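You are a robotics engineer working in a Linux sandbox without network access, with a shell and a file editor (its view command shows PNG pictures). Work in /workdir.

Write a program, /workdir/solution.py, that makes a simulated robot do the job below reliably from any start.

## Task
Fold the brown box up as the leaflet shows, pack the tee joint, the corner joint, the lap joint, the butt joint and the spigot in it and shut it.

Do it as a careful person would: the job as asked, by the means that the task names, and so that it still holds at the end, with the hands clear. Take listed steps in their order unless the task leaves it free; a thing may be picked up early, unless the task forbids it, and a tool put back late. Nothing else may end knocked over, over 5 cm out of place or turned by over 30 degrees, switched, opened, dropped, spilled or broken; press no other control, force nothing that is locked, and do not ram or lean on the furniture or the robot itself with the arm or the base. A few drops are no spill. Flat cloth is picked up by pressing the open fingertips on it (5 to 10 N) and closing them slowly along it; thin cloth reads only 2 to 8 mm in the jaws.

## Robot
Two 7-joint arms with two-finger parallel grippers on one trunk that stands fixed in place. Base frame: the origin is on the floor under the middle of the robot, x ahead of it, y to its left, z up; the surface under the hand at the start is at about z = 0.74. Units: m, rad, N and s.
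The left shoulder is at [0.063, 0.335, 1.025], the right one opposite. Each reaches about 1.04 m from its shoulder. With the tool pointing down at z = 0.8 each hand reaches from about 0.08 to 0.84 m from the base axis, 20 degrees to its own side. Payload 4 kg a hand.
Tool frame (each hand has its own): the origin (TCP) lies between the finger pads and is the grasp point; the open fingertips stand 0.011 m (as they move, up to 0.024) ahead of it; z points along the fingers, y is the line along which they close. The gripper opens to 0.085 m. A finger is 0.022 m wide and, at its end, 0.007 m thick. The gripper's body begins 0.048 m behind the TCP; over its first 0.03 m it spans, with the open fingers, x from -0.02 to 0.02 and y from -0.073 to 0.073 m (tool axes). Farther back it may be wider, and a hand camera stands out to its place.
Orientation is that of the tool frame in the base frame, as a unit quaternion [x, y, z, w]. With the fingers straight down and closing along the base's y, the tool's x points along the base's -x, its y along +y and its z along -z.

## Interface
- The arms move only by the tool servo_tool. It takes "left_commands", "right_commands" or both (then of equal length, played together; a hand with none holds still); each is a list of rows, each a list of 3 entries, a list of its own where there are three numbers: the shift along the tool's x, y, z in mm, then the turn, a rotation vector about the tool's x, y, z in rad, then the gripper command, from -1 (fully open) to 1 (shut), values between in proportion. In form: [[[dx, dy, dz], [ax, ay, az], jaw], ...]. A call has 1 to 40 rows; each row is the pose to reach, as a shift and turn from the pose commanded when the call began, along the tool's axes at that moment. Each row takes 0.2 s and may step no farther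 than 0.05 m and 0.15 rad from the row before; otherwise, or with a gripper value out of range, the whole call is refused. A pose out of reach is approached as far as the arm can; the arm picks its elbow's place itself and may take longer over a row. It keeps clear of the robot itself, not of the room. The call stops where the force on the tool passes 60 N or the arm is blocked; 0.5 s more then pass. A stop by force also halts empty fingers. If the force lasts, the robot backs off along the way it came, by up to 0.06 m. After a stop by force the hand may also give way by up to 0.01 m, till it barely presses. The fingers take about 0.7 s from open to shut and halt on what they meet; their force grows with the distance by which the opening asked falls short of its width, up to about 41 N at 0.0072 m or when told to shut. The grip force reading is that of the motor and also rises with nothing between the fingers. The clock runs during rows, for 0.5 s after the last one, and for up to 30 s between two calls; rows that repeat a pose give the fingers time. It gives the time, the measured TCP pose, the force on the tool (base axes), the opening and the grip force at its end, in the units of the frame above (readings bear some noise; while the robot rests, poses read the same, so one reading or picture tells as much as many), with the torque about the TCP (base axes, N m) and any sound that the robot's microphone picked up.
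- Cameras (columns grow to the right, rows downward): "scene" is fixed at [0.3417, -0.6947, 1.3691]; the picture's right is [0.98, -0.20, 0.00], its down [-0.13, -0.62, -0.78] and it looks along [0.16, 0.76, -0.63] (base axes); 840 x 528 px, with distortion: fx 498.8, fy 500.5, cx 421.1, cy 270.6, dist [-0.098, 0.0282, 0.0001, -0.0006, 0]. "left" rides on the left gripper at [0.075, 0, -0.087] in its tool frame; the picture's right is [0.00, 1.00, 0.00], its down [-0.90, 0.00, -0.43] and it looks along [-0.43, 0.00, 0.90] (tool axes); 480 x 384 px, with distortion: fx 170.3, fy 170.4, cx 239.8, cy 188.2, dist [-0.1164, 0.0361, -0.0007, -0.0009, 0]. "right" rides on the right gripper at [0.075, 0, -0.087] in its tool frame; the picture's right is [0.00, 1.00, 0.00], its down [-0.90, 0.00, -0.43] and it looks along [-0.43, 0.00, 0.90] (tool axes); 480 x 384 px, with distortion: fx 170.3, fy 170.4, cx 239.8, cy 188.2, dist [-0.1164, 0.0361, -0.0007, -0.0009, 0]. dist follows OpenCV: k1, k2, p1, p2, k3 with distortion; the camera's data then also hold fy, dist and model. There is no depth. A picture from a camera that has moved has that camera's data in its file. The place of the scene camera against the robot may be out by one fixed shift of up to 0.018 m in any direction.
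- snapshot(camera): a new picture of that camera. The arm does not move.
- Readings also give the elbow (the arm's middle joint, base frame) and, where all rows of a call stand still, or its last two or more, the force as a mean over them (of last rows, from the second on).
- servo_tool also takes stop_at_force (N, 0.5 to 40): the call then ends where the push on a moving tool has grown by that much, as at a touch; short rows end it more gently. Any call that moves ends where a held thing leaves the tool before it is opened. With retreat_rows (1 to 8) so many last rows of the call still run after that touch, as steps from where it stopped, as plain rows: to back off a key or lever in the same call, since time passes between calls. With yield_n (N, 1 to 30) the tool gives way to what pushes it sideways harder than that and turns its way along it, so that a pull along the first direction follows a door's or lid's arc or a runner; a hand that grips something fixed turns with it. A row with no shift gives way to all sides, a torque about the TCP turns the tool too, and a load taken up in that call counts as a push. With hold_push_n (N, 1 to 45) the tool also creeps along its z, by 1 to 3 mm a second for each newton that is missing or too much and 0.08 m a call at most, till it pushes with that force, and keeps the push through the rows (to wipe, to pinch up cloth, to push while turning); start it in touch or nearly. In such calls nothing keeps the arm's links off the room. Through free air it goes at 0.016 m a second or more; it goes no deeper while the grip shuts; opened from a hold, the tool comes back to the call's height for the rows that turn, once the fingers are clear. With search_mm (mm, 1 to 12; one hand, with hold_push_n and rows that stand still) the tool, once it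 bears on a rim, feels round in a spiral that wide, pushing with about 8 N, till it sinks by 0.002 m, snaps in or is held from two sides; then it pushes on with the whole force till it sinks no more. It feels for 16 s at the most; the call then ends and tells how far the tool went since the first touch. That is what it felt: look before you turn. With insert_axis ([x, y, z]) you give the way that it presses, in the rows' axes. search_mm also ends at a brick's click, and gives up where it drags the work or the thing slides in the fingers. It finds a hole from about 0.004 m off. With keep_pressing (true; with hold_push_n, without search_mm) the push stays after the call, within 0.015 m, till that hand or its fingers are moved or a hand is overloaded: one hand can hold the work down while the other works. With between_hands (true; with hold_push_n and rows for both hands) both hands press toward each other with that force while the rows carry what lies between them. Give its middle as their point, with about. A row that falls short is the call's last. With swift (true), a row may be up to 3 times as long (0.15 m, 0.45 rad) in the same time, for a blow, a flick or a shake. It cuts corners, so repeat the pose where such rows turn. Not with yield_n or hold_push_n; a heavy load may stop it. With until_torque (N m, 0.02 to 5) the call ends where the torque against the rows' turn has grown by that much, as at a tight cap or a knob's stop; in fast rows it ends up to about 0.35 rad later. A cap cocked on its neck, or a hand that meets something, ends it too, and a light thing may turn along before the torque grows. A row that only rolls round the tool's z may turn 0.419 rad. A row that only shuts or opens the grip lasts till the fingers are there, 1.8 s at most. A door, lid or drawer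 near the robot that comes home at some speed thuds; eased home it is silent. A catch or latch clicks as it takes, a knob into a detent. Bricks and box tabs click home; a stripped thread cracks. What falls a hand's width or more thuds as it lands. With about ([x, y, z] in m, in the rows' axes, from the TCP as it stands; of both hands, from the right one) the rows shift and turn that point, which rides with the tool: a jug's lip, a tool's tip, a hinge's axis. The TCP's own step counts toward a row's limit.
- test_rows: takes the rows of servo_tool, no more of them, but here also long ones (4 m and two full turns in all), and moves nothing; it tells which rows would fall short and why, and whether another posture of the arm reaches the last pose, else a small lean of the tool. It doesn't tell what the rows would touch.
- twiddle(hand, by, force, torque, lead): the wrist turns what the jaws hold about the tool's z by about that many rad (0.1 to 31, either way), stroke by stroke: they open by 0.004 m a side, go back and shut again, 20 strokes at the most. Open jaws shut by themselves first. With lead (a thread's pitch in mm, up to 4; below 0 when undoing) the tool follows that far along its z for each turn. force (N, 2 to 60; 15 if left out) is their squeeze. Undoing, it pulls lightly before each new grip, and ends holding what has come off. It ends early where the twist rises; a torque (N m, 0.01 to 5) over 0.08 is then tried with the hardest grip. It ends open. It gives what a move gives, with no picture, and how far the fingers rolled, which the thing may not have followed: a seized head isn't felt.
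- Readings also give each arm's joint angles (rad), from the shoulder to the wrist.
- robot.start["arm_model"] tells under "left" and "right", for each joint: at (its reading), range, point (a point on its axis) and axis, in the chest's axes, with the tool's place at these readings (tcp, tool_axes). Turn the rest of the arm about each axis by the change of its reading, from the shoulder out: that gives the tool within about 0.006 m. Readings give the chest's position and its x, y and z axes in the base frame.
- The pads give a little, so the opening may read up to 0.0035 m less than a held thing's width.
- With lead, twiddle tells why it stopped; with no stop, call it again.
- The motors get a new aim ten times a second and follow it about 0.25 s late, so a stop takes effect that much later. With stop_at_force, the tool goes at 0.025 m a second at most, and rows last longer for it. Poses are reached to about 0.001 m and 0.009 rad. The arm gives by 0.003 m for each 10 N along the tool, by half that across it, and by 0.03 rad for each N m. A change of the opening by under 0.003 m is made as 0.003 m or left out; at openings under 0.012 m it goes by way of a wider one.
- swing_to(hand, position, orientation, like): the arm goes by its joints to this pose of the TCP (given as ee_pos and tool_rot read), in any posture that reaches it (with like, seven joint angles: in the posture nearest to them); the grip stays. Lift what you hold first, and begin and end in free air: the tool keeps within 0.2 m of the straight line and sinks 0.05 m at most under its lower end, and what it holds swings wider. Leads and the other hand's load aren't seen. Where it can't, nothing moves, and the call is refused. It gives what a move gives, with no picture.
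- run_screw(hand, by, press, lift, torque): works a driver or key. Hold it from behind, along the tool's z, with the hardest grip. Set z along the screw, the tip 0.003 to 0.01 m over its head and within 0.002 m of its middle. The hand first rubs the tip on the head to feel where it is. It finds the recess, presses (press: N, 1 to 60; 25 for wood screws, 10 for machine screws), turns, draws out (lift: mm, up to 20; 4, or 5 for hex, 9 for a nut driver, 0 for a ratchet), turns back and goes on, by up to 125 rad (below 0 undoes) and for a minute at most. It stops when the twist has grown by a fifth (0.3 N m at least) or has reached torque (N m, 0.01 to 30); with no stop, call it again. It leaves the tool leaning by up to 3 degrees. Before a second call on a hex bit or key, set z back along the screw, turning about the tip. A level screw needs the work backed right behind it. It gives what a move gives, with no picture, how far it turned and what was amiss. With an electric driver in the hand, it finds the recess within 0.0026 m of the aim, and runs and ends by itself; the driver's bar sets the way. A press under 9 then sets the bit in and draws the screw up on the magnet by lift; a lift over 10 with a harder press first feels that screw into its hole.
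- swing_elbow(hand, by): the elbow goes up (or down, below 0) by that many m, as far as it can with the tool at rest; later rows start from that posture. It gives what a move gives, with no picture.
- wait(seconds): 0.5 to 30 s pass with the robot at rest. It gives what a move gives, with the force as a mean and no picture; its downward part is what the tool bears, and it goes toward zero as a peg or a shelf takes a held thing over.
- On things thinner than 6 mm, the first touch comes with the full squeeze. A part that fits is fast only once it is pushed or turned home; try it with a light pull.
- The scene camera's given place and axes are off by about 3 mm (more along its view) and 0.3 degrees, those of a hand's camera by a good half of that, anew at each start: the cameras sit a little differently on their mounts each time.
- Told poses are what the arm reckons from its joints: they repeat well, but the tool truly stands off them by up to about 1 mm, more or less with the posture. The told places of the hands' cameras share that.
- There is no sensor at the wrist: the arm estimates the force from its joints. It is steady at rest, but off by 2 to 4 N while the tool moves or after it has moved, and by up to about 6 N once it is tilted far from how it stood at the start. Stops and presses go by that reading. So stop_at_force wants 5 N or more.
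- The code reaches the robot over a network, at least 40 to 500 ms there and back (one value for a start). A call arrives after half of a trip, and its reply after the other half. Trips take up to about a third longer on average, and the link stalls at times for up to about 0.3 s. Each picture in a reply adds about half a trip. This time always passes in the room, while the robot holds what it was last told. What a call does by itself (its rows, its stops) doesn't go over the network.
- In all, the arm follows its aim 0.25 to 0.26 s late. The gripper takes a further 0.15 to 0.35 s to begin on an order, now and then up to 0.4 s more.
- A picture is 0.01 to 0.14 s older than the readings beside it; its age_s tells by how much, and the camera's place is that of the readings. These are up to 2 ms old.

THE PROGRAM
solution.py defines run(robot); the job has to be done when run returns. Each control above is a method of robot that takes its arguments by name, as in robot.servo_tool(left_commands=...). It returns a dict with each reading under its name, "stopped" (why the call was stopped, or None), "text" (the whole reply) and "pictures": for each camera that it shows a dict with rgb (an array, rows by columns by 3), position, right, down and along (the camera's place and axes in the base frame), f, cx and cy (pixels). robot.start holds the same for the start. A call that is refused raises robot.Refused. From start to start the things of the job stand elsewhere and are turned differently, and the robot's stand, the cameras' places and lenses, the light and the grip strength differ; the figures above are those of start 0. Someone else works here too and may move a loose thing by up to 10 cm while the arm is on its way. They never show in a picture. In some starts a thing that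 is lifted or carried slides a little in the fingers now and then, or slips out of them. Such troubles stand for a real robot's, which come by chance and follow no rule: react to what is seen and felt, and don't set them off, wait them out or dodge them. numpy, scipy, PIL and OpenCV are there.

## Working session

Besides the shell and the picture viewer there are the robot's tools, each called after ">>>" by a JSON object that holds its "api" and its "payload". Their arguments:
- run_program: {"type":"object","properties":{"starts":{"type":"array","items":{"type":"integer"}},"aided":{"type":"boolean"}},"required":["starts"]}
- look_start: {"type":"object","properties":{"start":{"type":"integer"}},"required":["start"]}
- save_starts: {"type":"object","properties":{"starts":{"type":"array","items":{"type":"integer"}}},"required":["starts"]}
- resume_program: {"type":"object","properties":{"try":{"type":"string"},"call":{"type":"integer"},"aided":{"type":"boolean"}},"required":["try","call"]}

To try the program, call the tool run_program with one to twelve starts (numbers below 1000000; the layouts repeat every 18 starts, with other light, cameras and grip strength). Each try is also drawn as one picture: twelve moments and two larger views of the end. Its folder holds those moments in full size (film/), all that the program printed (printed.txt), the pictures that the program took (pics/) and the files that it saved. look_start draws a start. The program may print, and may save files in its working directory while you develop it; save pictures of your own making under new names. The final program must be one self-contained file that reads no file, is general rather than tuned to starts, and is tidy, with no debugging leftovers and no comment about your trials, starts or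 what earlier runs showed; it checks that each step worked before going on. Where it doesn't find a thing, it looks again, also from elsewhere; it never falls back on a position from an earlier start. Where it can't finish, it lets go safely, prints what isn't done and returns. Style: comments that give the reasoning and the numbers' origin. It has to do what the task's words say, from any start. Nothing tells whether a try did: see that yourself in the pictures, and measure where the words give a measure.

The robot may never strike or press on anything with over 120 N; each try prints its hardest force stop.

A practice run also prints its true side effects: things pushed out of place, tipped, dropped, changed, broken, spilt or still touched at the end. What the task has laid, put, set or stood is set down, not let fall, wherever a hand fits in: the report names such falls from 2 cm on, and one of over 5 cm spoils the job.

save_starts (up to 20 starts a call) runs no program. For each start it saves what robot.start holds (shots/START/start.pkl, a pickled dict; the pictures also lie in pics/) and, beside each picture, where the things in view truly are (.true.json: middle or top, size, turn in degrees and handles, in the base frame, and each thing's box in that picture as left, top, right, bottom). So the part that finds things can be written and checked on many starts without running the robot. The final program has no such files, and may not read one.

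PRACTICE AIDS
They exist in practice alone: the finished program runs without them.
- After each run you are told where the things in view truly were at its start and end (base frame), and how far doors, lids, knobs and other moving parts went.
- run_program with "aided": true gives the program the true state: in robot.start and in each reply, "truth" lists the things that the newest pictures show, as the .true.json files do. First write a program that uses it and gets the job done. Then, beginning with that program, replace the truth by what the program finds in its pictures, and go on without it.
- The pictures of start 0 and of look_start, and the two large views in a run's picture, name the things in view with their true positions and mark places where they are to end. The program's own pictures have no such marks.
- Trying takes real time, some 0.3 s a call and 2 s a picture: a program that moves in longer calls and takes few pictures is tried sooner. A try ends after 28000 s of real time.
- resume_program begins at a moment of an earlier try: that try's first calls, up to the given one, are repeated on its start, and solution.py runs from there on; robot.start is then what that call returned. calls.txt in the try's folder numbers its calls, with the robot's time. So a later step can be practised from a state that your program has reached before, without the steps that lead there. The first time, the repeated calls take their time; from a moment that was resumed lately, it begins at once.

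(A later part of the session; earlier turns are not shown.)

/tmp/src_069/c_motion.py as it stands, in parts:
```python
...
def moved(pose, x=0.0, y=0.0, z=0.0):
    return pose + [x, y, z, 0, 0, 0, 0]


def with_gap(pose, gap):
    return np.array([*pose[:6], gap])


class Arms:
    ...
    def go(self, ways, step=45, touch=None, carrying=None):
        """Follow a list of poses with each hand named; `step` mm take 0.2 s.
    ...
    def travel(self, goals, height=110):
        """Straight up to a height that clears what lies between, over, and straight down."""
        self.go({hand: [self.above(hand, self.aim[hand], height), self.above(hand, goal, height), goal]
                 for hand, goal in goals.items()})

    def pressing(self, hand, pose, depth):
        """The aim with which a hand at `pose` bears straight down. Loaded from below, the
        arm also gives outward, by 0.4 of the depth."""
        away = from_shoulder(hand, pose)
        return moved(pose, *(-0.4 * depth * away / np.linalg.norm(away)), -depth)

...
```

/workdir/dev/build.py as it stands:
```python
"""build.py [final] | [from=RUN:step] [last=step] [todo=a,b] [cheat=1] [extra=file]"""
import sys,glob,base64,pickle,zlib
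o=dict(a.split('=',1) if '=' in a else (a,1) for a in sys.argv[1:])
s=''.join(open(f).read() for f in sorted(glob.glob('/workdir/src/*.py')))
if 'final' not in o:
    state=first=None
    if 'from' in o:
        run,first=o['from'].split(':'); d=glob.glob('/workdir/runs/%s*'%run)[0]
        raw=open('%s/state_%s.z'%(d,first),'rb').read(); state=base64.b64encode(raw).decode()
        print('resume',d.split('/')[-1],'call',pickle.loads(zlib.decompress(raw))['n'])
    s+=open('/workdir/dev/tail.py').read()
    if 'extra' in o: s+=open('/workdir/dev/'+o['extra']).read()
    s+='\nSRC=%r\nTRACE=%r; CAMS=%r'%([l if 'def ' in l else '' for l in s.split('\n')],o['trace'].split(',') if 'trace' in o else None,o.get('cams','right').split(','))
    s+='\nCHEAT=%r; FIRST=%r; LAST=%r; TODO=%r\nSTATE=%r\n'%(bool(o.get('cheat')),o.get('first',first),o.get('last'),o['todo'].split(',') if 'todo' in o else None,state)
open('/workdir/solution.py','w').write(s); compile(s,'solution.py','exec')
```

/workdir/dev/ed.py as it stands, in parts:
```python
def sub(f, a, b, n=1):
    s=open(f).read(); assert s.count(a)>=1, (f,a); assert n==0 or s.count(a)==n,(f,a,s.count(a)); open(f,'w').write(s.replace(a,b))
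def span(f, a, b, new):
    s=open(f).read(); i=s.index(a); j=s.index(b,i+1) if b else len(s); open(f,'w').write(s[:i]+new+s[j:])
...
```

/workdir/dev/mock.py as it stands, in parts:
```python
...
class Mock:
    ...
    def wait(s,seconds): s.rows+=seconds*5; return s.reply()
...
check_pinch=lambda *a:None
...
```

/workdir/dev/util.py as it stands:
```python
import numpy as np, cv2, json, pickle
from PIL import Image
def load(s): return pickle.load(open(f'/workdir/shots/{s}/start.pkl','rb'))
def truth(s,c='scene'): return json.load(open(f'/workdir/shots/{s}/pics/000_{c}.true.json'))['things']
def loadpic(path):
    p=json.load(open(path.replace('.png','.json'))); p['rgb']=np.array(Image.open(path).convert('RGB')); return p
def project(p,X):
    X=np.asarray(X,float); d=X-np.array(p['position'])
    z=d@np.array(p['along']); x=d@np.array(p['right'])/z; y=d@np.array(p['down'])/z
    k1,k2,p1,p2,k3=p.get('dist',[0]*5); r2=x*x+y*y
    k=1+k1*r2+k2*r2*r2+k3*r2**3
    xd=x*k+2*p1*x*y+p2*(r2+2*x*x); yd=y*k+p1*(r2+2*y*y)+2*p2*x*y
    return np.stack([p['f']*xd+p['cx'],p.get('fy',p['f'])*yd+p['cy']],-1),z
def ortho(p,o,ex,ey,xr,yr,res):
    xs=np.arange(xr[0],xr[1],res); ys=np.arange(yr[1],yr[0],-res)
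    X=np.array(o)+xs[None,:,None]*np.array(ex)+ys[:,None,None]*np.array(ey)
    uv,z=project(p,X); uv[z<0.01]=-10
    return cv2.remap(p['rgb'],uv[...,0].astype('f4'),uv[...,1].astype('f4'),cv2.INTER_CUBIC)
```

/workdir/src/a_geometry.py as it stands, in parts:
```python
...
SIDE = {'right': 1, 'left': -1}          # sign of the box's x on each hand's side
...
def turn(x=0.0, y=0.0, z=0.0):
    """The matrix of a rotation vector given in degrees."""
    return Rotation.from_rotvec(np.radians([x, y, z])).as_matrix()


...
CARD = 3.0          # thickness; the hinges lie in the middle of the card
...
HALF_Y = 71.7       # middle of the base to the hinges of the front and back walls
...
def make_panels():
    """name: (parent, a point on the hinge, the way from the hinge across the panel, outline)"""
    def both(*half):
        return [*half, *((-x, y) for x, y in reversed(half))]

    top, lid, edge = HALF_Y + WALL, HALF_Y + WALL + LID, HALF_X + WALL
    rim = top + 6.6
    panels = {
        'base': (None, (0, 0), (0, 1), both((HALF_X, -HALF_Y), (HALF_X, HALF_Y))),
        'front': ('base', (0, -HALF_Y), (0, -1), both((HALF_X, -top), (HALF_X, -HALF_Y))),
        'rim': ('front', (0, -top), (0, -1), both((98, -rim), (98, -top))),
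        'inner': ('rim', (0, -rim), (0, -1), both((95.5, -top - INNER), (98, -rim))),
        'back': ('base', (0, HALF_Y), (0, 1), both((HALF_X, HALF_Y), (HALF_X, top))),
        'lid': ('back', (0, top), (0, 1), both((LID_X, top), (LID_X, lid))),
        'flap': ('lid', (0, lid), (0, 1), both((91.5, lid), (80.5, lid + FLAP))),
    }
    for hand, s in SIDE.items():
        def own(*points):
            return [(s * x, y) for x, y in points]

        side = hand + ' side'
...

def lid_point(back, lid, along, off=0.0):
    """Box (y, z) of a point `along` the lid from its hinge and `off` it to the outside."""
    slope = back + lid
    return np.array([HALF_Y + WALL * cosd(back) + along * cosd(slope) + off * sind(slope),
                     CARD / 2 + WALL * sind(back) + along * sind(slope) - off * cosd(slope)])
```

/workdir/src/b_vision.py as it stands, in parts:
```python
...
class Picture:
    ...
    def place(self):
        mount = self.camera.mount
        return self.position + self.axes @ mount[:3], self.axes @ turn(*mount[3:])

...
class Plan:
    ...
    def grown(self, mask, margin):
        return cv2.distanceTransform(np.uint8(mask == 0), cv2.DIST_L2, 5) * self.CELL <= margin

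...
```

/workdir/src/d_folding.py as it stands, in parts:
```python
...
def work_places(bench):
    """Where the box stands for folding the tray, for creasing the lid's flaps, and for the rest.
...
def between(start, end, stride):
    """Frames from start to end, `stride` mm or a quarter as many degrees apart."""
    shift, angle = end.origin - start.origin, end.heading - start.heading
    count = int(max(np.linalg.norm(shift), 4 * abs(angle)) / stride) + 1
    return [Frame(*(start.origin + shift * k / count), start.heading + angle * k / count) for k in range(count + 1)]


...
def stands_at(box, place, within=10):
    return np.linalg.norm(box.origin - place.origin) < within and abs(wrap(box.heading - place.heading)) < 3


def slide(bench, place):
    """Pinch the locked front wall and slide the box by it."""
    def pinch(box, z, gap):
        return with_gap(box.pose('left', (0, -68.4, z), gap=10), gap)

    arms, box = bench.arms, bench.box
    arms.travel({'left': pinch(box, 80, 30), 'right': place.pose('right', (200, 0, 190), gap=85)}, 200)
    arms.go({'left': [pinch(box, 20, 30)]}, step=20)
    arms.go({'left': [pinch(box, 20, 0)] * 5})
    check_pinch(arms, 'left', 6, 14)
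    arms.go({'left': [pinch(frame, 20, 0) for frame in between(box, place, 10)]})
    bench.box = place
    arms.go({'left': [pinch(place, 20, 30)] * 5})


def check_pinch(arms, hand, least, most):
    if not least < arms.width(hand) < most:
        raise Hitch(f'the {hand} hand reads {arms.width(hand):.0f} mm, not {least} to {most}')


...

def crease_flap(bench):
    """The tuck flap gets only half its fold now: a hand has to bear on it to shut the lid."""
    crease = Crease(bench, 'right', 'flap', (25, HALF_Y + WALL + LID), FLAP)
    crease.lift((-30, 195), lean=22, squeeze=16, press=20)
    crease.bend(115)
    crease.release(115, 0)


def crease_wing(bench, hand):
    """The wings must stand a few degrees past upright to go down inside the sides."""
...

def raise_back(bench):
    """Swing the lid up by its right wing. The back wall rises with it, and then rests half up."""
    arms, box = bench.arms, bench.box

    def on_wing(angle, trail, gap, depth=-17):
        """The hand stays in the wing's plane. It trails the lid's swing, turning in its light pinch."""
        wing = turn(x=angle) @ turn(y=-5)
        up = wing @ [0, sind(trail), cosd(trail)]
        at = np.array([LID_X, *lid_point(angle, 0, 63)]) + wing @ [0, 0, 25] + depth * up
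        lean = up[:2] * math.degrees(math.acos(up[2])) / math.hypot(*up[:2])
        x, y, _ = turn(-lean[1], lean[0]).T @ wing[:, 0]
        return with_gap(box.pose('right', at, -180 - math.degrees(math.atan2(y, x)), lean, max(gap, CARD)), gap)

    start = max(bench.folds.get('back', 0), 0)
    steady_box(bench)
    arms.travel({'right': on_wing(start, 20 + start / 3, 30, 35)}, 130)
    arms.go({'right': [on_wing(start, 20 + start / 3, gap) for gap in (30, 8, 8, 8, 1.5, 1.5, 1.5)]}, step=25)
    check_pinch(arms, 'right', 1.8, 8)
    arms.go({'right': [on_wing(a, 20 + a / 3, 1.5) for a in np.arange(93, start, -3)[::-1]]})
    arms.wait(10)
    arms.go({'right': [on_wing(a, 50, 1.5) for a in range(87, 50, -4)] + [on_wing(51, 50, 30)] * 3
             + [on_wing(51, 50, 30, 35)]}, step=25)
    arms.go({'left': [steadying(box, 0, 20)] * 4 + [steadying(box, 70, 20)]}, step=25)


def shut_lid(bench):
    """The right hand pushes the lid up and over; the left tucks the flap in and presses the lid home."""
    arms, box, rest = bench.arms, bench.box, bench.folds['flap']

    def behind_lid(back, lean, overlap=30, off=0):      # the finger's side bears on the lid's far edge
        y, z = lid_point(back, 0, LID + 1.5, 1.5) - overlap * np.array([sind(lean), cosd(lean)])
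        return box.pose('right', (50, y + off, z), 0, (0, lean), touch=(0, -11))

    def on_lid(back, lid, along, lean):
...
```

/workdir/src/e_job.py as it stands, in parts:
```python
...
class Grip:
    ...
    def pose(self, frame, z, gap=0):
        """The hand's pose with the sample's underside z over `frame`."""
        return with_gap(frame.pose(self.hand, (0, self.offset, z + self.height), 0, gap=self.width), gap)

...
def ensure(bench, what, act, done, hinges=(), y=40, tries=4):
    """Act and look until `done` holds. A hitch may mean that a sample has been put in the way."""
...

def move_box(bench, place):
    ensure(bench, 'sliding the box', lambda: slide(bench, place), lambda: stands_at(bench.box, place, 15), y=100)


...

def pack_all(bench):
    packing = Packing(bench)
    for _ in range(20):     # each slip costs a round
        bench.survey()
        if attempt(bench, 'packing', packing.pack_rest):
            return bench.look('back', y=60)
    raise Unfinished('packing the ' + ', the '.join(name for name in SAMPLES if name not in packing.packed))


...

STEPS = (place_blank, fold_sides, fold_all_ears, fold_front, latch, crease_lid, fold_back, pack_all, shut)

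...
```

```bash
cd /workdir; for s in 161 152 159; do echo "#### $s"; cat runs/081_start$s/log.txt | cut -c1-230; done; cat runs/081_start161/printed.txt | tail -20
```

```text
#### 161
== place_blank 0 real 0
survey 17 [517.4 -52.2 740. ] 13.7 limits 332.5 837.5 [402. 211.] [ 484. -321.] [482. 306.] [ 670. -233.] [679. 234.]
look 21 t=37 [518.1 -52.1] 13.6  n 360 0 | err [ 0.1 -0.1] -0.4  
look 29 t=56 [465.   -0.5] 0.2  n 267 0 | err [ 0.  -0.5] 0.2  
== fold_sides 29 real 52
look 40 t=90 [465.3  -1.1] 0.3 right side=96 n 287 3 | err [ 0.3 -1.1] 0.3  rs=93 rbe=-35 rfe=-35
look 51 t=126 [465.4  -0.8] 0.2 left side=95 n 268 6 | err [ 0.4 -0.8] 0.2  rs=93 rbe=-35 rfe=-35 ls=93 lbe=-34 lfe=-34
== fold_all_ears 51 real 116
look 63 t=149 [465.1  -0.8] 0.2 left front ear=83 left back ear=84 n 299 4 | err [ 0.1 -0.8] 0.2  rs=93 rbe=-35 rfe=-35 ls=87 lbe=88 lfe=88
look 75 t=172 [465.2  -0.7] 0.2 right front ear=81 right back ear=86 n 313 0 | err [ 0.2 -0.7] 0.2  rs=83 rbe=89 rfe=89 ls=87 lbe=88 lfe=88
look 81 t=180 [466.   -1.7] 0.4  n 339 0 | err [ 0.  -0.7] 0.4  rs=92 rbe=89 rfe=89 ls=92 lbe=88 lfe=88
== fold_front 81 real 211
  STOP 84 stopped in row 4 (right hand): the held thing left the tool; the commanded pose is now the measured one
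look 97 t=214 [465.2   0.1] 0.5 front=36 inner=0 n 344 1 | err [-0.8  0.1] 0.5  front=36 inner=57 rs=92 rbe=89 rfe=89 ls=92 lbe=88 lfe=88
== latch 97 real 254
  HEARD 119 click, click
  aim off right [ 1.   0.4  1.7  0.2 -0.  -0.1  0. ]
look 127 t=290 [450.  -10.2] -9.7 front=89 n 416 0 | err [-0.  -0.2] 0.3  front=89 rim=90 inner=89 rs=92 rbe=88 rfe=90 ls=92 lbe=88 lfe=90
== crease_lid 127 real 346
  aim off left [ 0.3 -0.4 -1.8  0.   0.   0.   0. ]
look 136 t=304 [390.4 -59.6] 0.1  n 311 0 | err [ 0.4 -0.6] 0.1  front=89 rim=90 inner=89 rs=92 rbe=88 rfe=90 ls=92 lbe=88 lfe=90
look 146 t=322 [389.3 -58.2] -0.6 flap=54 n 286 0 | err [ 0.3 -1.2] 0.4  front=89 rim=90 inner=89 flap=51 rs=92 rbe=88 rfe=90 ls=92 lbe=88 lfe=90
look 158 t=352 [389.3 -57.8] -0.6 right wing=97 n 312 0 | err [0.3 0.2] 0.4  front=89 rim=90 inner=89 flap=51 rs=92 rbe=88 rfe=90 rw=94 ls=92 lbe=88 lfe=90
look 170 t=382 [389.2 -58.1] -0.5 left wing=95 n 338 0 | err [ 0.2 -1.1] 0.5  front=89 rim=90 inner=89 flap=51 rs=92 rbe=88 rfe=90 rw=94 ls=92 lbe=88 lfe=90 lw=94
== fold_back 170 real 441
look 183 t=433 [391.3 -57.6] -0.4 back=44 n 331 0 | err [ 1.3 -0.6] 0.6  front=89 rim=90 inner=89 flap=51 rs=92 rbe=89 rfe=90 rw=94 ls=92 lbe=88 lfe=90 lw=94
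== pack_all 183 real 504
survey 195 [393.4 -57.6 740. ] -0.9 limits 335.0 605.0 [402. 211.] [ 484. -321.] [482. 306.] [ 670. -233.] [679. 234.]
  moved 212-223 tee jo [481. 307.] [ 369. -102.  753.] 
  moved 225-236 corner [400. 209.] [369. -12. 753.] 
  moved 238-249 lap jo [677. 231.] [424. -12. 751.] 
  moved 251-262 butt j [ 483. -320.] [ 421. -104.  750.] 
  moved 264-275 spigot [ 672. -237.] [397. -58. 753.] 
look 279 t=639 [391.7 -57.5] -0.5 back=44 n 336 0 | err [ 1.7 -0.5] 0.5  front=89 rim=84 inner=95 back=44 flap=51 rs=92 rbe=89 rfe=90 rw=94 ls=92 lbe=88 lfe=90 lw=94
== shut 279 real 707
  moved 279-296 tee jo [ 369. -102.] [ 365. -103.  753.] 
  moved 279-296 corner [369. -12.] [365. -13. 753.] 
  moved 279-296 lap jo [424. -12.] [419. -13. 751.] 
  moved 279-296 butt j [ 421. -104.] [ 417. -105.  750.] 
  moved 279-296 spigot [397. -58.] [392. -59. 753.] 
look 297 t=695 [384.9 -58.8] -0.5 lid=93 n 265 0 | err [-0.1 -0.8] 0.5  front=89 rim=84 inner=95 back=44 lid=95 flap=51 rs=92 rbe=90 rfe=90 rw=94 ls=92 lbe=90 lfe=90 lw=94
real 782
#### 152
== place_blank 0 real 0
survey 17 [472.5 -32.8 740.2] -29.3 limits 287.5 785.0 [378. 203.] [ 438. -290.] [479. 215.] [501. 311.] [ 557. -269.]
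  moved 22-31 corner [376. 202.] [376. 224. 750.] 
While making room: the right hand reads 0 mm, not 25 to 39
  moved 33-40 butt j [ 553. -269.] [ 609. -334.  747.] 
survey 50 [472.4 -32.7 740.2] -29.4 limits 287.5 785.0 [378. 225.] [ 438. -290.] [478. 215.] [501. 311.] [ 613. -337.]
look 54 t=106 [472.2 -33. ] -29.1  n 371 0 | err [ 0.2 -1. ] -0.1  
look 62 t=127 [451.2  -0.2] -0.0  n 315 0 | err [ 0.2 -0.2] -0.0  
== fold_sides 62 real 108
look 73 t=162 [451.3  -0.6] 0.0 right side=95 n 305 2 | err [ 0.3 -0.6] 0.0  rs=92 rbe=-32 rfe=-32
look 84 t=197 [451.6  -0.4] 0.0 left side=95 n 299 5 | err [ 0.6 -0.4] 0.0  rs=92 rbe=-32 rfe=-32 ls=93 lbe=-35 lfe=-34
== fold_all_ears 84 real 210
look 96 t=220 [451.3  -0.4] -0.0 left front ear=85 left back ear=86 n 325 4 | err [ 0.3 -0.4] -0.0  rs=92 rbe=-32 rfe=-32 ls=86 lbe=89 lfe=89
look 108 t=242 [451.6  -0.3] -0.0 right front ear=80 right back ear=86 n 329 0 | err [ 0.6 -0.3] -0.0  rs=82 rbe=89 rfe=89 ls=86 lbe=89 lfe=89
look 114 t=249 [451.3  -0.7] 0.0  n 368 0 | err [ 0.3 -0.7] 0.0  rs=92 rbe=89 rfe=89 ls=92 lbe=89 lfe=89
== fold_front 114 real 271
look 129 t=283 [449.5   0.9] -0.0 front=36 inner=58 n 421 0 | err [ 0.5 -0.1] -0.0  front=35 inner=58 rs=92 rbe=89 rfe=89 ls=92 lbe=89 lfe=89
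== latch 129 real 309
  HEARD 148 click, click
look 158 t=352 [447.1  -0.3] -2.0 front=89 n 416 0 | err [ 1.1 -0.3] 0.0  front=89 rim=93 inner=86 rs=92 rbe=89 rfe=90 ls=92 lbe=88 lfe=90
== crease_lid 158 real 392
look 167 t=367 [390.2 -60.1] -0.1  n 307 0 | err [ 1.2 -1.1] -0.1  front=89 rim=93 inner=86 rs=92 rbe=89 rfe=90 ls=92 lbe=88 lfe=90
look 177 t=385 [389.2 -59.1] -0.6 flap=55 n 306 0 | err [ 1.2 -1.1] 0.4  front=89 rim=93 inner=86 flap=52 rs=92 rbe=89 rfe=90 ls=92 lbe=88 lfe=90
look 189 t=416 [389.  -59.1] -0.7 right wing=98 n 335 0 | err [ 1.  -1.1] 0.3  front=89 rim=93 inner=86 flap=52 rs=92 rbe=89 rfe=90 rw=95 ls=92 lbe=88 lfe=90
look 201 t=448 [389.3 -58.9] -0.7 left wing=97 n 359 0 | err [ 1.3 -0.9] 0.3  front=89 rim=93 inner=86 flap=52 rs=92 rbe=89 rfe=90 rw=95 ls=92 lbe=88 lfe=90 lw=95
== fold_back 201 real 489
look 214 t=499 [389.8 -58.6] -0.8 back=43 n 339 0 | err [ 2.8 -0.6] 0.2  front=89 rim=93 inner=86 flap=52 rs=91 rbe=89 rfe=90 rw=95 ls=92 lbe=89 lfe=90 lw=95
== pack_all 214 real 583
survey 226 [388.3 -58.6 740.2] -0.9 limits 285.0 602.5 [378. 225.] [ 438. -290.] [478. 215.] [501. 311.] [ 614. -336.]
  moved 243-254 tee jo [478. 214.] [ 362. -105.  753.] 
  moved 256-267 corner [376. 224.] [363. -12. 753.] 
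  hang 274 1.4 w 40.0
  hang 276 1.1 w 40.0
  moved 269-280 lap jo [500. 308.] [417. -13. 751.] 
  moved 282-293 butt j [ 609. -334.] [ 416. -104.  750.] 
  moved 295-306 spigot [ 436. -293.] [392. -58. 753.] 
look 310 t=716 [389.1 -59. ] -0.6 back=43 n 351 0 | err [ 2.1 -1. ] 0.4  front=89 rim=87 inner=92 back=43 flap=52 rs=91 rbe=89 rfe=90 rw=95 ls=92 lbe=89 lfe=90 lw=95
== shut 310 real 775
look 328 t=772 [384.2 -59. ] -0.6 lid=93 n 368 0 | err [ 0.2 -0. ] 0.4  front=89 rim=87 inner=92 back=43 lid=95 flap=52 rs=91 rbe=90 rfe=90 rw=94 ls=91 lbe=90 lfe=90 lw=95
real 847
#### 159
== place_blank 0 real 0
survey 17 [390.5 -37.5 740. ] 0.9 limits 240.0 737.5 [ 334. -225.] [338. 212.] [ 413. -324.] [446. 248.] [568. 169.]
While making room: the right hand reads 0 mm, not 13 to 27
  moved 22-29 spigot [ 334. -228.] [ 270. -270.  750.] 
survey 39 [390.6 -37.4 740. ] 0.9 limits 240.0 737.5 [ 272. -268.] [338. 212.] [ 413. -324.] [446. 248.] [568. 169.]
  moved 44-53 spigot [ 270. -270.] [363. 305. 750.] 
  moved 55-64 corner [569. 167.] [583. 203. 750.] 
look 65 t=122 [390.4 -37. ] 0.9  n 312 0 | err [0.4 0. ] -0.1  
look 73 t=140 [431.7  -0. ] 0.0  n 372 0 | err [-0.3 -0. ] 0.0  
== fold_sides 73 real 114
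look 84 t=174 [431.8  -0.3] 0.1 right side=95 n 370 2 | err [-0.2 -0.3] 0.1  rs=93 rbe=-34 rfe=-34
look 95 t=209 [431.9  -0.5] 0.1 left side=95 n 353 4 | err [-0.1 -0.5] 0.1  rs=93 rbe=-34 rfe=-34 ls=93 lbe=-34 lfe=-34
== fold_all_ears 95 real 215
look 107 t=232 [431.6   0.1] -0.0 left front ear=82 left back ear=85 n 382 4 | err [-0.4  0.1] -0.0  rs=93 rbe=-34 rfe=-34 ls=87 lbe=88 lfe=88
look 119 t=253 [432.1  -0.2] 0.0 right front ear=83 right back ear=86 n 381 0 | err [ 0.1 -0.2] 0.0  rs=84 rbe=89 rfe=89 ls=87 lbe=88 lfe=88
look 125 t=261 [432.1  -1.1] -0.1  n 418 0 | err [ 0.1 -0.1] -0.1  rs=92 rbe=89 rfe=89 ls=92 lbe=88 lfe=88
== fold_front 125 real 271
look 140 t=293 [431.3  -0.2] -0.1 front=36 inner=56 n 420 0 | err [-0.7 -0.2] -0.1  front=35 inner=56 rs=92 rbe=89 rfe=89 ls=92 lbe=88 lfe=88
== latch 140 real 307
  HEARD 158 click, click
look 169 t=361 [427.7  -1.7] -2.2 front=88 n 416 0 | err [ 0.7 -0.7] -0.2  front=89 rim=93 inner=86 rs=92 rbe=89 rfe=90 ls=92 lbe=88 lfe=90
== crease_lid 169 real 386
look 178 t=375 [388.9 -59.5] 0.2  n 430 0 | err [-0.1 -0.5] 0.2  front=89 rim=93 inner=86 rs=92 rbe=88 rfe=90 ls=92 lbe=88 lfe=90
look 188 t=395 [386.7 -57.3] -0.6 flap=51 n 440 0 | err [-0.3 -0.3] 0.4  front=89 rim=93 inner=86 flap=51 rs=92 rbe=88 rfe=90 ls=92 lbe=88 lfe=90
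look 200 t=424 [386.7 -57.3] -0.7 right wing=97 n 456 0 | err [-0.3 -0.3] 0.3  front=89 rim=93 inner=86 flap=51 rs=92 rbe=88 rfe=90 rw=95 ls=92 lbe=88 lfe=90
look 212 t=454 [386.8 -57.5] -0.6 left wing=98 n 488 0 | err [-0.2 -0.5] 0.4  front=89 rim=93 inner=86 flap=51 rs=92 rbe=88 rfe=90 rw=94 ls=92 lbe=88 lfe=90 lw=95
== fold_back 212 real 475
look 225 t=506 [383.9 -56.5] -0.6 back=42 n 423 0 | err [-0.1 -0.5] 0.4  front=89 rim=93 inner=86 flap=51 rs=92 rbe=89 rfe=90 rw=94 ls=92 lbe=88 lfe=90 lw=95
== pack_all 225 real 566
survey 237 [384.5 -57.1 740. ] -0.7 limits 237.5 600.0 [338. 212.] [363. 305.] [ 413. -324.] [446. 248.] [582. 205.]
  STOP 258 stopped in row 7 (left hand): the held thing left the tool; the commanded pose is now the measured one
While packing the tee joint: the sample has slipped out
  moved 254-264 tee jo [337. 212.] [359. 114. 750.] 
look 265 t=587 [384.3 -56.6] -0.6 back=42 n 419 0 | err [ 0.3 -0.6] 0.4  front=89 rim=87 inner=92 back=43 flap=51 rs=92 rbe=89 rfe=90 rw=94 ls=92 lbe=88 lfe=90 lw=95
While packing: the tee joint is not to be seen in the box
survey 282 [384.4 -57.2 740. ] -0.7 limits 237.5 600.0 [360. 115.] [363. 305.] [ 413. -325.] [446. 248.] [582. 205.]
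  hang 306 5.1 w 40.0
  moved 299-310 tee jo [359. 114.] [ 358. -104.  753.] 
  moved 312-323 corner [583. 203.] [355. -11. 753.] 
  moved 325-336 lap jo [445. 245.] [415. -12. 751.] 
  hang 343 3.1 w 32.0
  hang 345 3.1 w 32.0
  moved 338-349 butt j [ 414. -319.] [ 412. -103.  750.] 
  moved 351-362 spigot [363. 305.] [389. -58. 753.] 
look 366 t=805 [384.2 -56.8] -0.6 back=42 n 423 0 | err [ 0.2 -0.8] 0.4  front=89 rim=87 inner=92 back=43 flap=51 rs=92 rbe=89 rfe=90 rw=94 ls=92 lbe=88 lfe=90 lw=95
== shut 366 real 809
  moved 366-383 tee jo [ 358. -104.] [ 354. -104.  753.] 
  moved 366-383 corner [355. -11.] [350. -11. 753.] 
  moved 366-383 lap jo [415. -12.] [410. -12. 751.] 
  moved 366-383 butt j [ 412. -103.] [ 408. -103.  750.] 
  moved 366-383 spigot [389. -58.] [384. -58. 753.] 
look 384 t=859 [379.4 -56.8] -0.4 lid=94 n 349 0 | err [-0.6  0.2] -0.4  front=89 rim=84 inner=92 back=43 lid=95 flap=51 rs=91 rbe=90 rfe=90 rw=94 ls=91 lbe=90 lfe=90 lw=95
real 874
  STOP 84 stopped in row 4 (right hand): the held thing left the tool; the commanded pose is now the measured one
```

View /workdir/runs/081_start161/film.png

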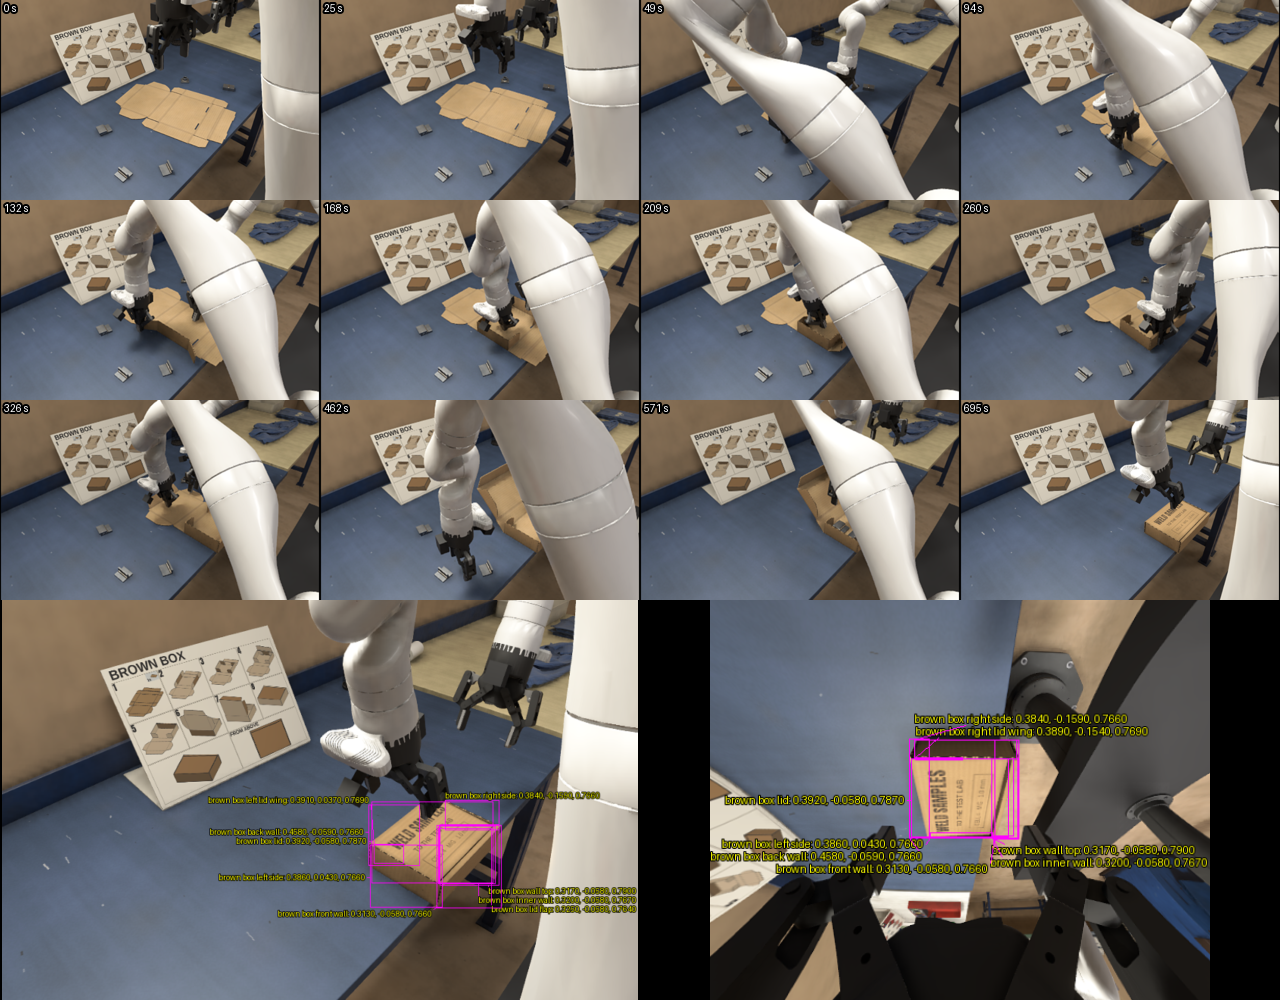

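```bash
cd /workdir; ls dev; ls dev/*.png /tmp/*.png 2>/dev/null | head -50; cat runs/081_start161/calls.txt | sed -n 170,186p | cut -c1-200
```

```text
build.py
e1.py
e10.py
e11.py
e12.py
e13.py
e14.py
e15.py
e16.py
e17.py
e18.py
e19.py
e2.py
e20.py
e21.py
e22.py
e23.py
e24.py
e25.py
e26.py
e27.py
e28.py
e29.py
e3.py
e30.py
e4.py
e5.py
e6.py
e7.py
e8.py
e9.py
ed.py
handview.py
lib0.py
lib1.py
lib2.py
mock.py
mont.py
orthoall.py
poses.json
t1.py
t10.py
t11.py
t12.py
t2.py
t3.py
t4.py
t5.py
t6.py
t7.py
t8.py
t9.py
tail.py
tv.py
util.py
/tmp/a.png
/tmp/all.png
/tmp/b.png
/tmp/leaf.png
/tmp/m0.png
/tmp/m1.png
/tmp/m2.png
170 381.8 s snapshot
171 384.6 s servo_tool
172 385.8 s servo_tool
173 388.0 s servo_tool
174 396.0 s servo_tool
175 399.8 s servo_tool
176 406.6 s servo_tool
177 417.1 s wait
178 421.5 s servo_tool
179 423.6 s servo_tool
180 431.7 s servo_tool
181 432.8 s wait
182 432.9 s snapshot
183 433.0 s snapshot
184 441.0 s servo_tool
185 441.1 s snapshot
186 441.3 s snapshot
```

View /tmp/leaf.png

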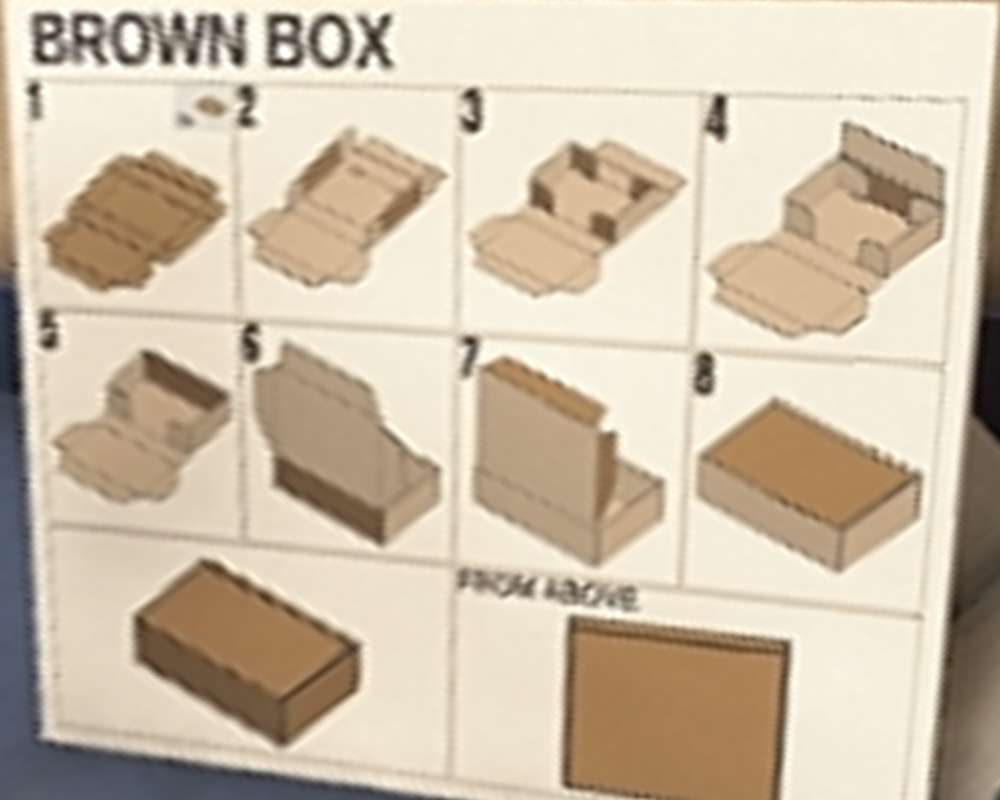

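```bash
cd /workdir; cp -r src /tmp/src_081; cat dev/ed.py; cat dev/mock.py
```

```text
def sub(f, a, b, n=1):
    s=open(f).read(); assert s.count(a)>=1, (f,a); assert n==0 or s.count(a)==n,(f,a,s.count(a)); open(f,'w').write(s.replace(a,b))
def span(f, a, b, new):
    s=open(f).read(); i=s.index(a); j=s.index(b,i+1) if b else len(s); open(f,'w').write(s[:i]+new+s[j:])
G,V,M,F,J=['/workdir/src/'+x+'.py' for x in ('a_geometry','b_vision','c_motion','d_folding','e_job')]
T='/workdir/dev/tail.py'
"""dry run: kinematic mock of the robot, checks row limits and reach for the 18 layouts"""
import sys,glob,io,contextlib
sys.path.insert(0,'/workdir/dev')
from util import truth
exec(''.join(open(f).read() for f in sorted(glob.glob('/workdir/src/*.py'))))
import traceback
class Mock:
    class Refused(Exception): pass
    def __init__(s):
        s.P={h:(np.array([500.,-k*200,1000]),np.eye(3)) for h,k in SIDE.items()}; s.w={h:85. for h in SIDE}; s.bad={}; s.rows=0; s.calls=0; s.start=s.reply(); s.yaw={}
    def reply(s,**k):
        r={'stopped':None,**k}
        for h,(p,R) in s.P.items(): r.update({h+'_ee_pos':p/1000,h+'_tool_rot':Rotation.from_matrix(R).as_quat(),h+'_gripper_width':s.w[h]/1000,h+'_contact_force':[0,0,50]})
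        return r
    def swing_to(s,hand,position,orientation,like): s.P[hand]=np.array(position)*1000,Rotation.from_quat(orientation).as_matrix(); return s.reply()
    def wait(s,seconds): s.rows+=seconds*5; return s.reply()
    def servo_tool(s,stop_at_force=None,**k):
        s.calls+=1; assert len({len(v) for v in k.values()})==1; s.rows+=len(list(k.values())[0])+2.5
        where=[f.name for f in traceback.extract_stack() if f.name not in('go','travel','servo_tool','<lambda>','<module>','ensure','act','attempt','approach')][-1]
        tr={}
        for key,rows in k.items():
            h=key.split('_')[0]; p0,R0=s.P[h]; assert 0<len(rows)<=40; tr[h]=[]
            for d,r,j in rows:
                p,R=p0+R0@d,R0@Rotation.from_rotvec(r).as_matrix()
                assert np.linalg.norm(p-s.P[h][0])<=50 and Rotation.from_matrix(s.P[h][1].T@R).magnitude()<=0.15,where
                s.P[h]=p,R; s.w[h]=(1-j)*42.5; tr[h].append((p,R))
                dist=np.linalg.norm(p-310*R[:,2]-[63,-SIDE[h]*335,1025])
                if not 250<dist<725: s.bad[where,h,'reach']=max(s.bad.get((where,h,'reach'),487),round(dist),key=lambda v:abs(v-487))
        for i in range(len(rows)):
            L=[(tr[h][i] if h in tr else s.P[h]) for h in SIDE]
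            A,B=[p-np.linspace(60,310,8)[:,None]*R[:,2] for p,R in L]
            d=np.linalg.norm(A[:,None]-B,axis=-1).min()
            if d<82: s.bad[where,'close']=min(s.bad.get((where,'close'),999),round(d))
        return s.reply(heard='click, click')
check_pinch=lambda *a:None
Arms.miss=lambda s,h:np.array([4.5,0,0])
_w=Arms.width; Arms.width=lambda s,h:max(_w(s,h),11)
EDGE={}
for n in range(18):
    T={}
    for c in ('scene','left','right'):
        for t in truth(n,c): T[t['name']]=t
    b=T['brown box']; box=Frame(b['centre'][0]*1000,b['centre'][1]*1000,740,wrap(b['yaw']+90))
    edge=min(p[:,0].min() for p in corners(box,{}).values())+5; far=max(p[:,0].max() for p in corners(box,{}).values())+35
    edge={3:385,14:332,16:335}.get(n,edge)
    if 'leaflet' in T: far=max(far,T['leaflet']['centre'][0]*1000-110)
    M=Mock(); bench=Bench(M); cur={k:np.array(T[k]['centre'][:2])*1000 for k in SAMPLES}
    def survey(self,**k):
        if self.box is None:
            self.box=box; p=self.plan=Plan.__new__(Plan); p.z=740; p.points=np.stack([*np.meshgrid(p.XS,p.YS,indexing='ij'),np.full((len(p.XS),len(p.YS)),746)],-1)
            x,y=p.points[...,0],p.points[...,1]; p.table=p.free=(x>edge)&(abs(y)<550)&((x<far)|(abs(y)>260)); self.edge,self.leaflet=edge,far; p.spots=list(cur.values())
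        self.look_round(0)
    Bench.survey=Bench.first_survey=survey; Bench.picture=lambda s,h:None
    Bench.measure=lambda s,p,h:(s.box,{**s.folds,**{k:{'back':44,'flap':53,'front':37 if len(h)>1 else 90}.get(k,92) for k in h}},999,0)
    class Patch:
        def __init__(s,p,frame,half,known=None): s.f=frame; s.steel=0
        def samples(s,*a): return [Sample(Frame(*s.f.origin,hash(int(s.f.origin[0]))*37%360),42,42,5,False)]
    try:
        for step in STEPS: step(bench)
    except Exception as e: traceback.print_exc(limit=-2)
    print(n,'edge %.0f far %.0f'%(edge,far),'moves',len([]),'parked',sum(any(a!=b) for a,b in zip(cur.values(),bench.plan.spots)),'t %.0f'%(M.rows/5),M.calls,M.bad)
```

```bash
cd /workdir; cat > /tmp/p1.py <<'EOF'
exec(open('/workdir/dev/ed.py').read())
sub(V,"cv2.DIST_L2, 5) * self.CELL <= margin","cv2.DIST_L2, 5) <= margin / self.CELL")
sub(G,'''    """name: (parent, a point on the hinge, the way from the hinge across the panel, outline)"""
''','''    """name: (parent, a point on the hinge, the way from the hinge across the panel, outline)

    The box can lie on its base or on its back wall, so each of the two has an angle to the table.
    """
''')
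sub(G,"'base': (None, (0, 0), (0, 1),","'base': (None, (0, HALF_Y), (0, -1),")
sub(G,"'back': ('base', (0, HALF_Y),","'back': (None, (0, HALF_Y),")
sub(G,'''def lid_point(''','''def tray_point(base, y, z):
    """Box (y, z) of a point of the tray when that is tipped up about the back wall's hinge."""
    hinge = np.array([HALF_Y, CARD / 2])
    return hinge + turn(z=-base)[:2, :2] @ ([y, z] - hinge)


def lid_point(''')
span(F,"def slide(bench, place):","def check_pinch",'''def slide(bench, place):
    """Pinch the locked front wall, set the tray down if it is tipped up, and slide the box."""
    def pinch(box, base, z, gap):
        return with_gap(box.pose('left', (0, *tray_point(base, -68.4, z)), 90, (0, base), 10), gap)

    arms, box, base = bench.arms, bench.box, bench.folds.get('base', 0)
    arms.travel({'left': pinch(box, base, 80, 30), 'right': place.pose('right', (200, 0, 190), gap=85)}, 200)
    arms.go({'left': [pinch(box, base, 20, 30)]}, step=20)
    arms.go({'left': [pinch(box, base, 20, 0)] * 5})
    check_pinch(arms, 'left', 6, 14)
    arms.go({'left': [pinch(box, angle, 20, 0) for angle in np.arange(base, 0, -3)]
             + [pinch(frame, 0, 20, 0) for frame in between(box, place, 10)]})
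    bench.box = place
    bench.folds.update(base=0, back=bench.folds.get('back', 0) + base)
    arms.go({'left': [pinch(place, 0, 20, 30)] * 5})


''')
span(F,"def raise_back(bench):","def shut_lid","")
sub(F,"def crease_flap(bench):",'''def swing_tray(bench):
    """Fold the back wall. No finger gets under the long, flat lid, so the wall is held on the table and
    the tray is swung up over it. The box then stays on its lid, which is where the lid's flaps are creased."""
    arms, box = bench.arms, bench.box

    def on_front(base, press):      # in line with the other hand, lest the box spin
        at = (0, *tray_point(base, press - HALF_Y - CARD / 2, 32))
        return box.pose('left', at, -180, (-8, base / 18 - 5), touch=(-7, 11))

    held = box.pose('right', (0, 114, CARD), 0, (8, 32), touch=(7, 11))
    arms.travel({'left': on_front(0, -8), 'right': moved(held, z=8)})
    arms.go({'right': [held, arms.pressing('right', held, 18)]}, step=6)
    # The fingertip takes the wall along by friction; 4 mm too far make about 10 N.
    arms.go({'left': [on_front(0, 0), *(on_front(base, 4) for base in range(0, 91, 3))]})
    arms.wait(10)
    arms.go({'left': [*(on_front(base, 3) for base in range(86, 51, -4)), on_front(52, -15)]})


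def crease_flap(bench):''')
span(J,"def move_box(bench, place):","def pack_all",'''def move_box(bench, place, *hinges):
    ensure(bench, 'sliding the box', lambda: slide(bench, place), lambda: stands_at(bench.box, place, 15), hinges, y=80)


def fold_back(bench):
    move_box(bench, work_places(bench)[1])
    ensure(bench, 'folding the back wall', lambda: swing_tray(bench), lambda: bench.folds['base'] > 33, ['base'], y=100)


def crease_lid(bench):
    ensure(bench, 'creasing the tuck flap', lambda: crease_flap(bench), lambda: bench.folds['flap'] > 35,
           ['base', 'flap'], y=170)
    for hand in SIDE:
        wing = hand + ' wing'
        ensure(bench, f'creasing the {wing}', lambda: crease_wing(bench, hand), lambda: bench.folds[wing] > 85,
               ['base', wing], y=150)


def set_down(bench):
    move_box(bench, work_places(bench)[2], 'back')


''')
sub(J,"latch, crease_lid, fold_back, pack_all, shut)","latch, fold_back, crease_lid, set_down, pack_all, shut)")
s=open('/workdir/dev/mock.py').read().replace("{'back':44,","{'back':44,'base':46,"); open('/workdir/dev/mock.py','w').write(s)
EOF
python3 /tmp/p1.py; python3 dev/mock.py 2>&1 | cut -c1-250; python3 dev/build.py from=081_start152:crease_lid first=fold_back last=fold_back trace=swing_tray cams=right,left,scene
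```

```text
0 edge 281 far 804 moves 0 parked 0 t 594 207 {('lift', 'close'): 77, ('hold_down', 'close'): 82}
1 edge 331 far 841 moves 0 parked 0 t 663 233 {('lift', 'close'): 77, ('hold_down', 'close'): 82}
2 edge 211 far 718 moves 0 parked 0 t 605 207 {('lift', 'close'): 78}
3 edge 385 far 840 moves 0 parked 0 t 613 212 {('lift', 'close'): 77, ('hold_down', 'close'): 81, ('slide', 'left', 'reach'): 741}
4 edge 291 far 766 moves 0 parked 0 t 576 199 {('lift', 'close'): 77, ('hold_down', 'close'): 82}
5 edge 318 far 827 moves 0 parked 0 t 586 207 {('lift', 'close'): 77, ('hold_down', 'close'): 82}
6 edge 216 far 739 moves 0 parked 0 t 606 207 {('lift', 'close'): 77}
7 edge 264 far 787 moves 0 parked 0 t 636 217 {('lift', 'close'): 77, ('hold_down', 'close'): 82}
8 edge 281 far 801 moves 0 parked 0 t 591 207 {('lift', 'close'): 77, ('hold_down', 'close'): 82}
9 edge 199 far 715 moves 0 parked 0 t 611 215 {('lift', 'close'): 78}
10 edge 207 far 718 moves 0 parked 0 t 593 207 {('lift', 'close'): 78}
11 edge 293 far 817 moves 0 parked 0 t 592 207 {('lift', 'close'): 77, ('hold_down', 'close'): 82}
12 edge 292 far 799 moves 0 parked 0 t 650 225 {('lift', 'close'): 77, ('hold_down', 'close'): 82}
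13 edge 188 far 704 moves 0 parked 0 t 608 207 {('lift', 'close'): 78}
14 edge 332 far 777 moves 0 parked 0 t 609 204 {('lift', 'close'): 77, ('hold_down', 'close'): 82}
15 edge 219 far 718 moves 0 parked 0 t 593 207 {('lift', 'close'): 78}
16 edge 335 far 774 moves 0 parked 0 t 621 212 {('lift', 'close'): 77, ('hold_down', 'close'): 82}
17 edge 333 far 856 moves 0 parked 0 t 557 191 {('lift', 'close'): 77, ('hold_down', 'close'): 82}
resume 081_start152 call 158
```

>>> {"api": "resume_program", "payload": {"try": "081_start152", "call": 158, "aided": true}}

```text
start 152: the program ran to its end; ended at 410 s after 27 calls; force stops 0; side effects: none; picture: runs/082_start152/film.png
truly, at the start (base frame, m): brown box middle [0.472, -0.032, 0.741], turned -119.0 degrees; tee joint middle [0.478, 0.214, 0.75], turned -78.0 degrees; brown box inside top [0.474, -0.033, 0.743], turned -119.0 degrees; corner joint middle [0.376, 0.202, 0.75], turned -99.0 degrees; lap joint middle [0.5, 0.308, 0.748], turned 108.0 degrees; butt joint middle [0.553, -0.269, 0.747], turned 73.0 degrees; spigot middle [0.436, -0.293, 0.75], turned -21.0 degrees; brown box left front ear middle [0.449, 0.125, 0.741], turned to -0.0 degrees (shut 90.0, open 0.0); brown box right back ear middle [0.493, -0.188, 0.741], turned to 0.0 degrees (shut 90.0, open 0.0); brown box left side middle [0.534, 0.077, 0.741], turned to 0.0 degrees (shut 90.0, open 0.0); brown box right lid wing middle [0.58, -0.226, 0.741], turned to 0.0 degrees (shut 90.0, open 0.0); brown box right side middle [0.41, -0.142, 0.741], turned to 0.0 degrees (shut 90.0, open 0.0); brown box back wall middle [0.556, -0.08, 0.741], turned to -0.0 degrees (shut 90.0, open 0.0); brown box lid middle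 [0.634, -0.124, 0.741], turned to 0.0 degrees (shut 90.0, open 0.0); brown box left back ear middle [0.617, 0.03, 0.741], turned to 0.0 degrees (shut 90.0, open 0.0); brown box front wall middle [0.389, 0.015, 0.741], turned to -0.0 degrees (shut 90.0, open 0.0)
truly, at the end (base frame, m): brown box middle [0.408, -0.059, 0.791], turned -90.0 degrees; tee joint middle [0.478, 0.214, 0.75], turned -78.0 degrees; brown box inside top [0.411, -0.059, 0.79], turned -90.0 degrees; corner joint middle [0.376, 0.224, 0.75], turned -99.0 degrees; lap joint middle [0.5, 0.308, 0.748], turned 108.0 degrees; butt joint middle [0.609, -0.334, 0.747], turned 79.0 degrees; spigot middle [0.436, -0.293, 0.75], turned -21.0 degrees; brown box right side middle [0.425, -0.16, 0.808], turned to 91.5 degrees (shut 90.0, open 0.0); brown box left side middle [0.425, 0.041, 0.808], turned to 91.5 degrees (shut 90.0, open 0.0); brown box right front ear middle [0.374, -0.131, 0.854], turned to 89.6 degrees (shut 90.0, open 0.0); brown box wall top middle [0.391, -0.059, 0.872], turned to 90.9 degrees (shut 90.0, open 0.0); brown box right back ear middle [0.474, -0.133, 0.76], turned to 88.2 degrees (shut 90.0, open 0.0); brown box left back ear middle [0.475, 0.014, 0.76], turned to 88.0 degrees (shut 90.0, open 0.0); brown box front wall middle [0.373, -0.059, 0.857], turned to 89.4 degrees (shut 90.0, open 0.0); brown box right lid wing middle [0.578, -0.175, 0.742], turned to 0.0 degrees (shut 90.0, open 0.0); brown box left lid wing middle [0.578, 0.055, 0.742], turned to 0.0 degrees (shut 90.0, open 0.0)
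truly, parts that move: brown box left front ear turns from 90 (shut) to 0 (open) degrees: -0 at the start, -63.3 to 172 on the way, 89.6 at the end; brown box right back ear turns from 90 (shut) to 0 (open) degrees: 0 at the start, -59.3 to 172 on the way, 88.2 at the end; brown box left side turns from 90 (shut) to 0 (open) degrees: 0 at the start, 0 to 156 on the way, 91.5 at the end; brown box right lid wing turns from 90 (shut) to 0 (open) degrees: 0 at the start, -0.1 to 0 on the way, 0 at the end; brown box right side turns from 90 (shut) to 0 (open) degrees: 0 at the start, -0.1 to 154.8 on the way, 91.5 at the end; brown box back wall turns from 90 (shut) to 0 (open) degrees: -0 at the start, -0.1 to 89.5 on the way, 43.3 at the end; brown box lid turns from 90 (shut) to 0 (open) degrees: 0 at the start, 0 to 0.8 on the way, 0.8 at the end; brown box left back ear turns from 90 (shut) to 0 (open) degrees: 0 at the start, -63.3 to 172 on the way, 88 at the end
```

```bash
cd /workdir; cat runs/082_start152/log.txt | cut -c1-230; ls runs/082_start152/pics | head -40; cat dev/mont.py
```

```text
== fold_back 158 real 0
look 167 t=367 [390.1 -59.9] 0.1  n 321 0 | err [ 1.1 -0.9] 0.1  rs=92 rbe=89 rfe=90 ls=92 lbe=88 lfe=90
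 169 swing_tray:11 r m[-4  6 16] F[-3  5 23] w0.0 l m[-1 -1  0] F[ 1  0 -1] w0.0 [389 -59   0]  front=89 rim=92 inner=88
 173 swing_tray:13 r m[-3  6 16] F[-3  5 23] w0.0 l m[ 0 -1  3] F[-1 -1  2] w0.0 [460 -59   0] tilt front=90 rim=91 inner=88 back=90
 178 swing_tray:15 r m[-3  6 16] F[-2  5 23] w0.0 l m[-1 -1  0] F[-1  1 -1] w0.0 [408 -59   0] tilt front=89 rim=91 inner=88 back=43
look 185 t=409 [389.4 -60.1] 0.1 base=43 n 305 0 | err [-18.6  -1.1] 0.1 tilt front=89 rim=91 inner=88 back=43 rs=92 rbe=88 rfe=90 ls=92 lbe=88 lfe=90
real 54
193_left.json
193_left.png
202_right.json
202_right.png
203_left.json
203_left.png
207_right.json
207_right.png
208_left.json
208_left.png
209_scene.json
209_scene.png
211_right.json
211_right.png
212_left.json
212_left.png
213_scene.json
213_scene.png
216_right.json
216_right.png
217_left.json
217_left.png
218_scene.json
218_scene.png
221_right.json
221_right.png
222_left.json
222_left.png
import sys,glob,numpy as np
from PIL import Image, ImageDraw
def mont(files,cols,out='/tmp/a.png',scale=1.0,crop=None):
    ims=[]
    for f in files:
        im=Image.open(f).convert('RGB') if isinstance(f,str) else Image.fromarray(f)
        if crop: im=im.crop(crop)
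        im=im.resize((int(im.width*scale),int(im.height*scale)),Image.LANCZOS)
        if isinstance(f,str): ImageDraw.Draw(im).text((3,3),f.split('/')[-1][:-4],fill=(255,255,0))
        ims.append(im)
    w=max(i.width for i in ims); h=max(i.height for i in ims)
    M=Image.new('RGB',(w*cols,h*((len(ims)+cols-1)//cols)))
    for k,i in enumerate(ims): M.paste(i,(k%cols*w,k//cols*h))
    M.save(out)
```

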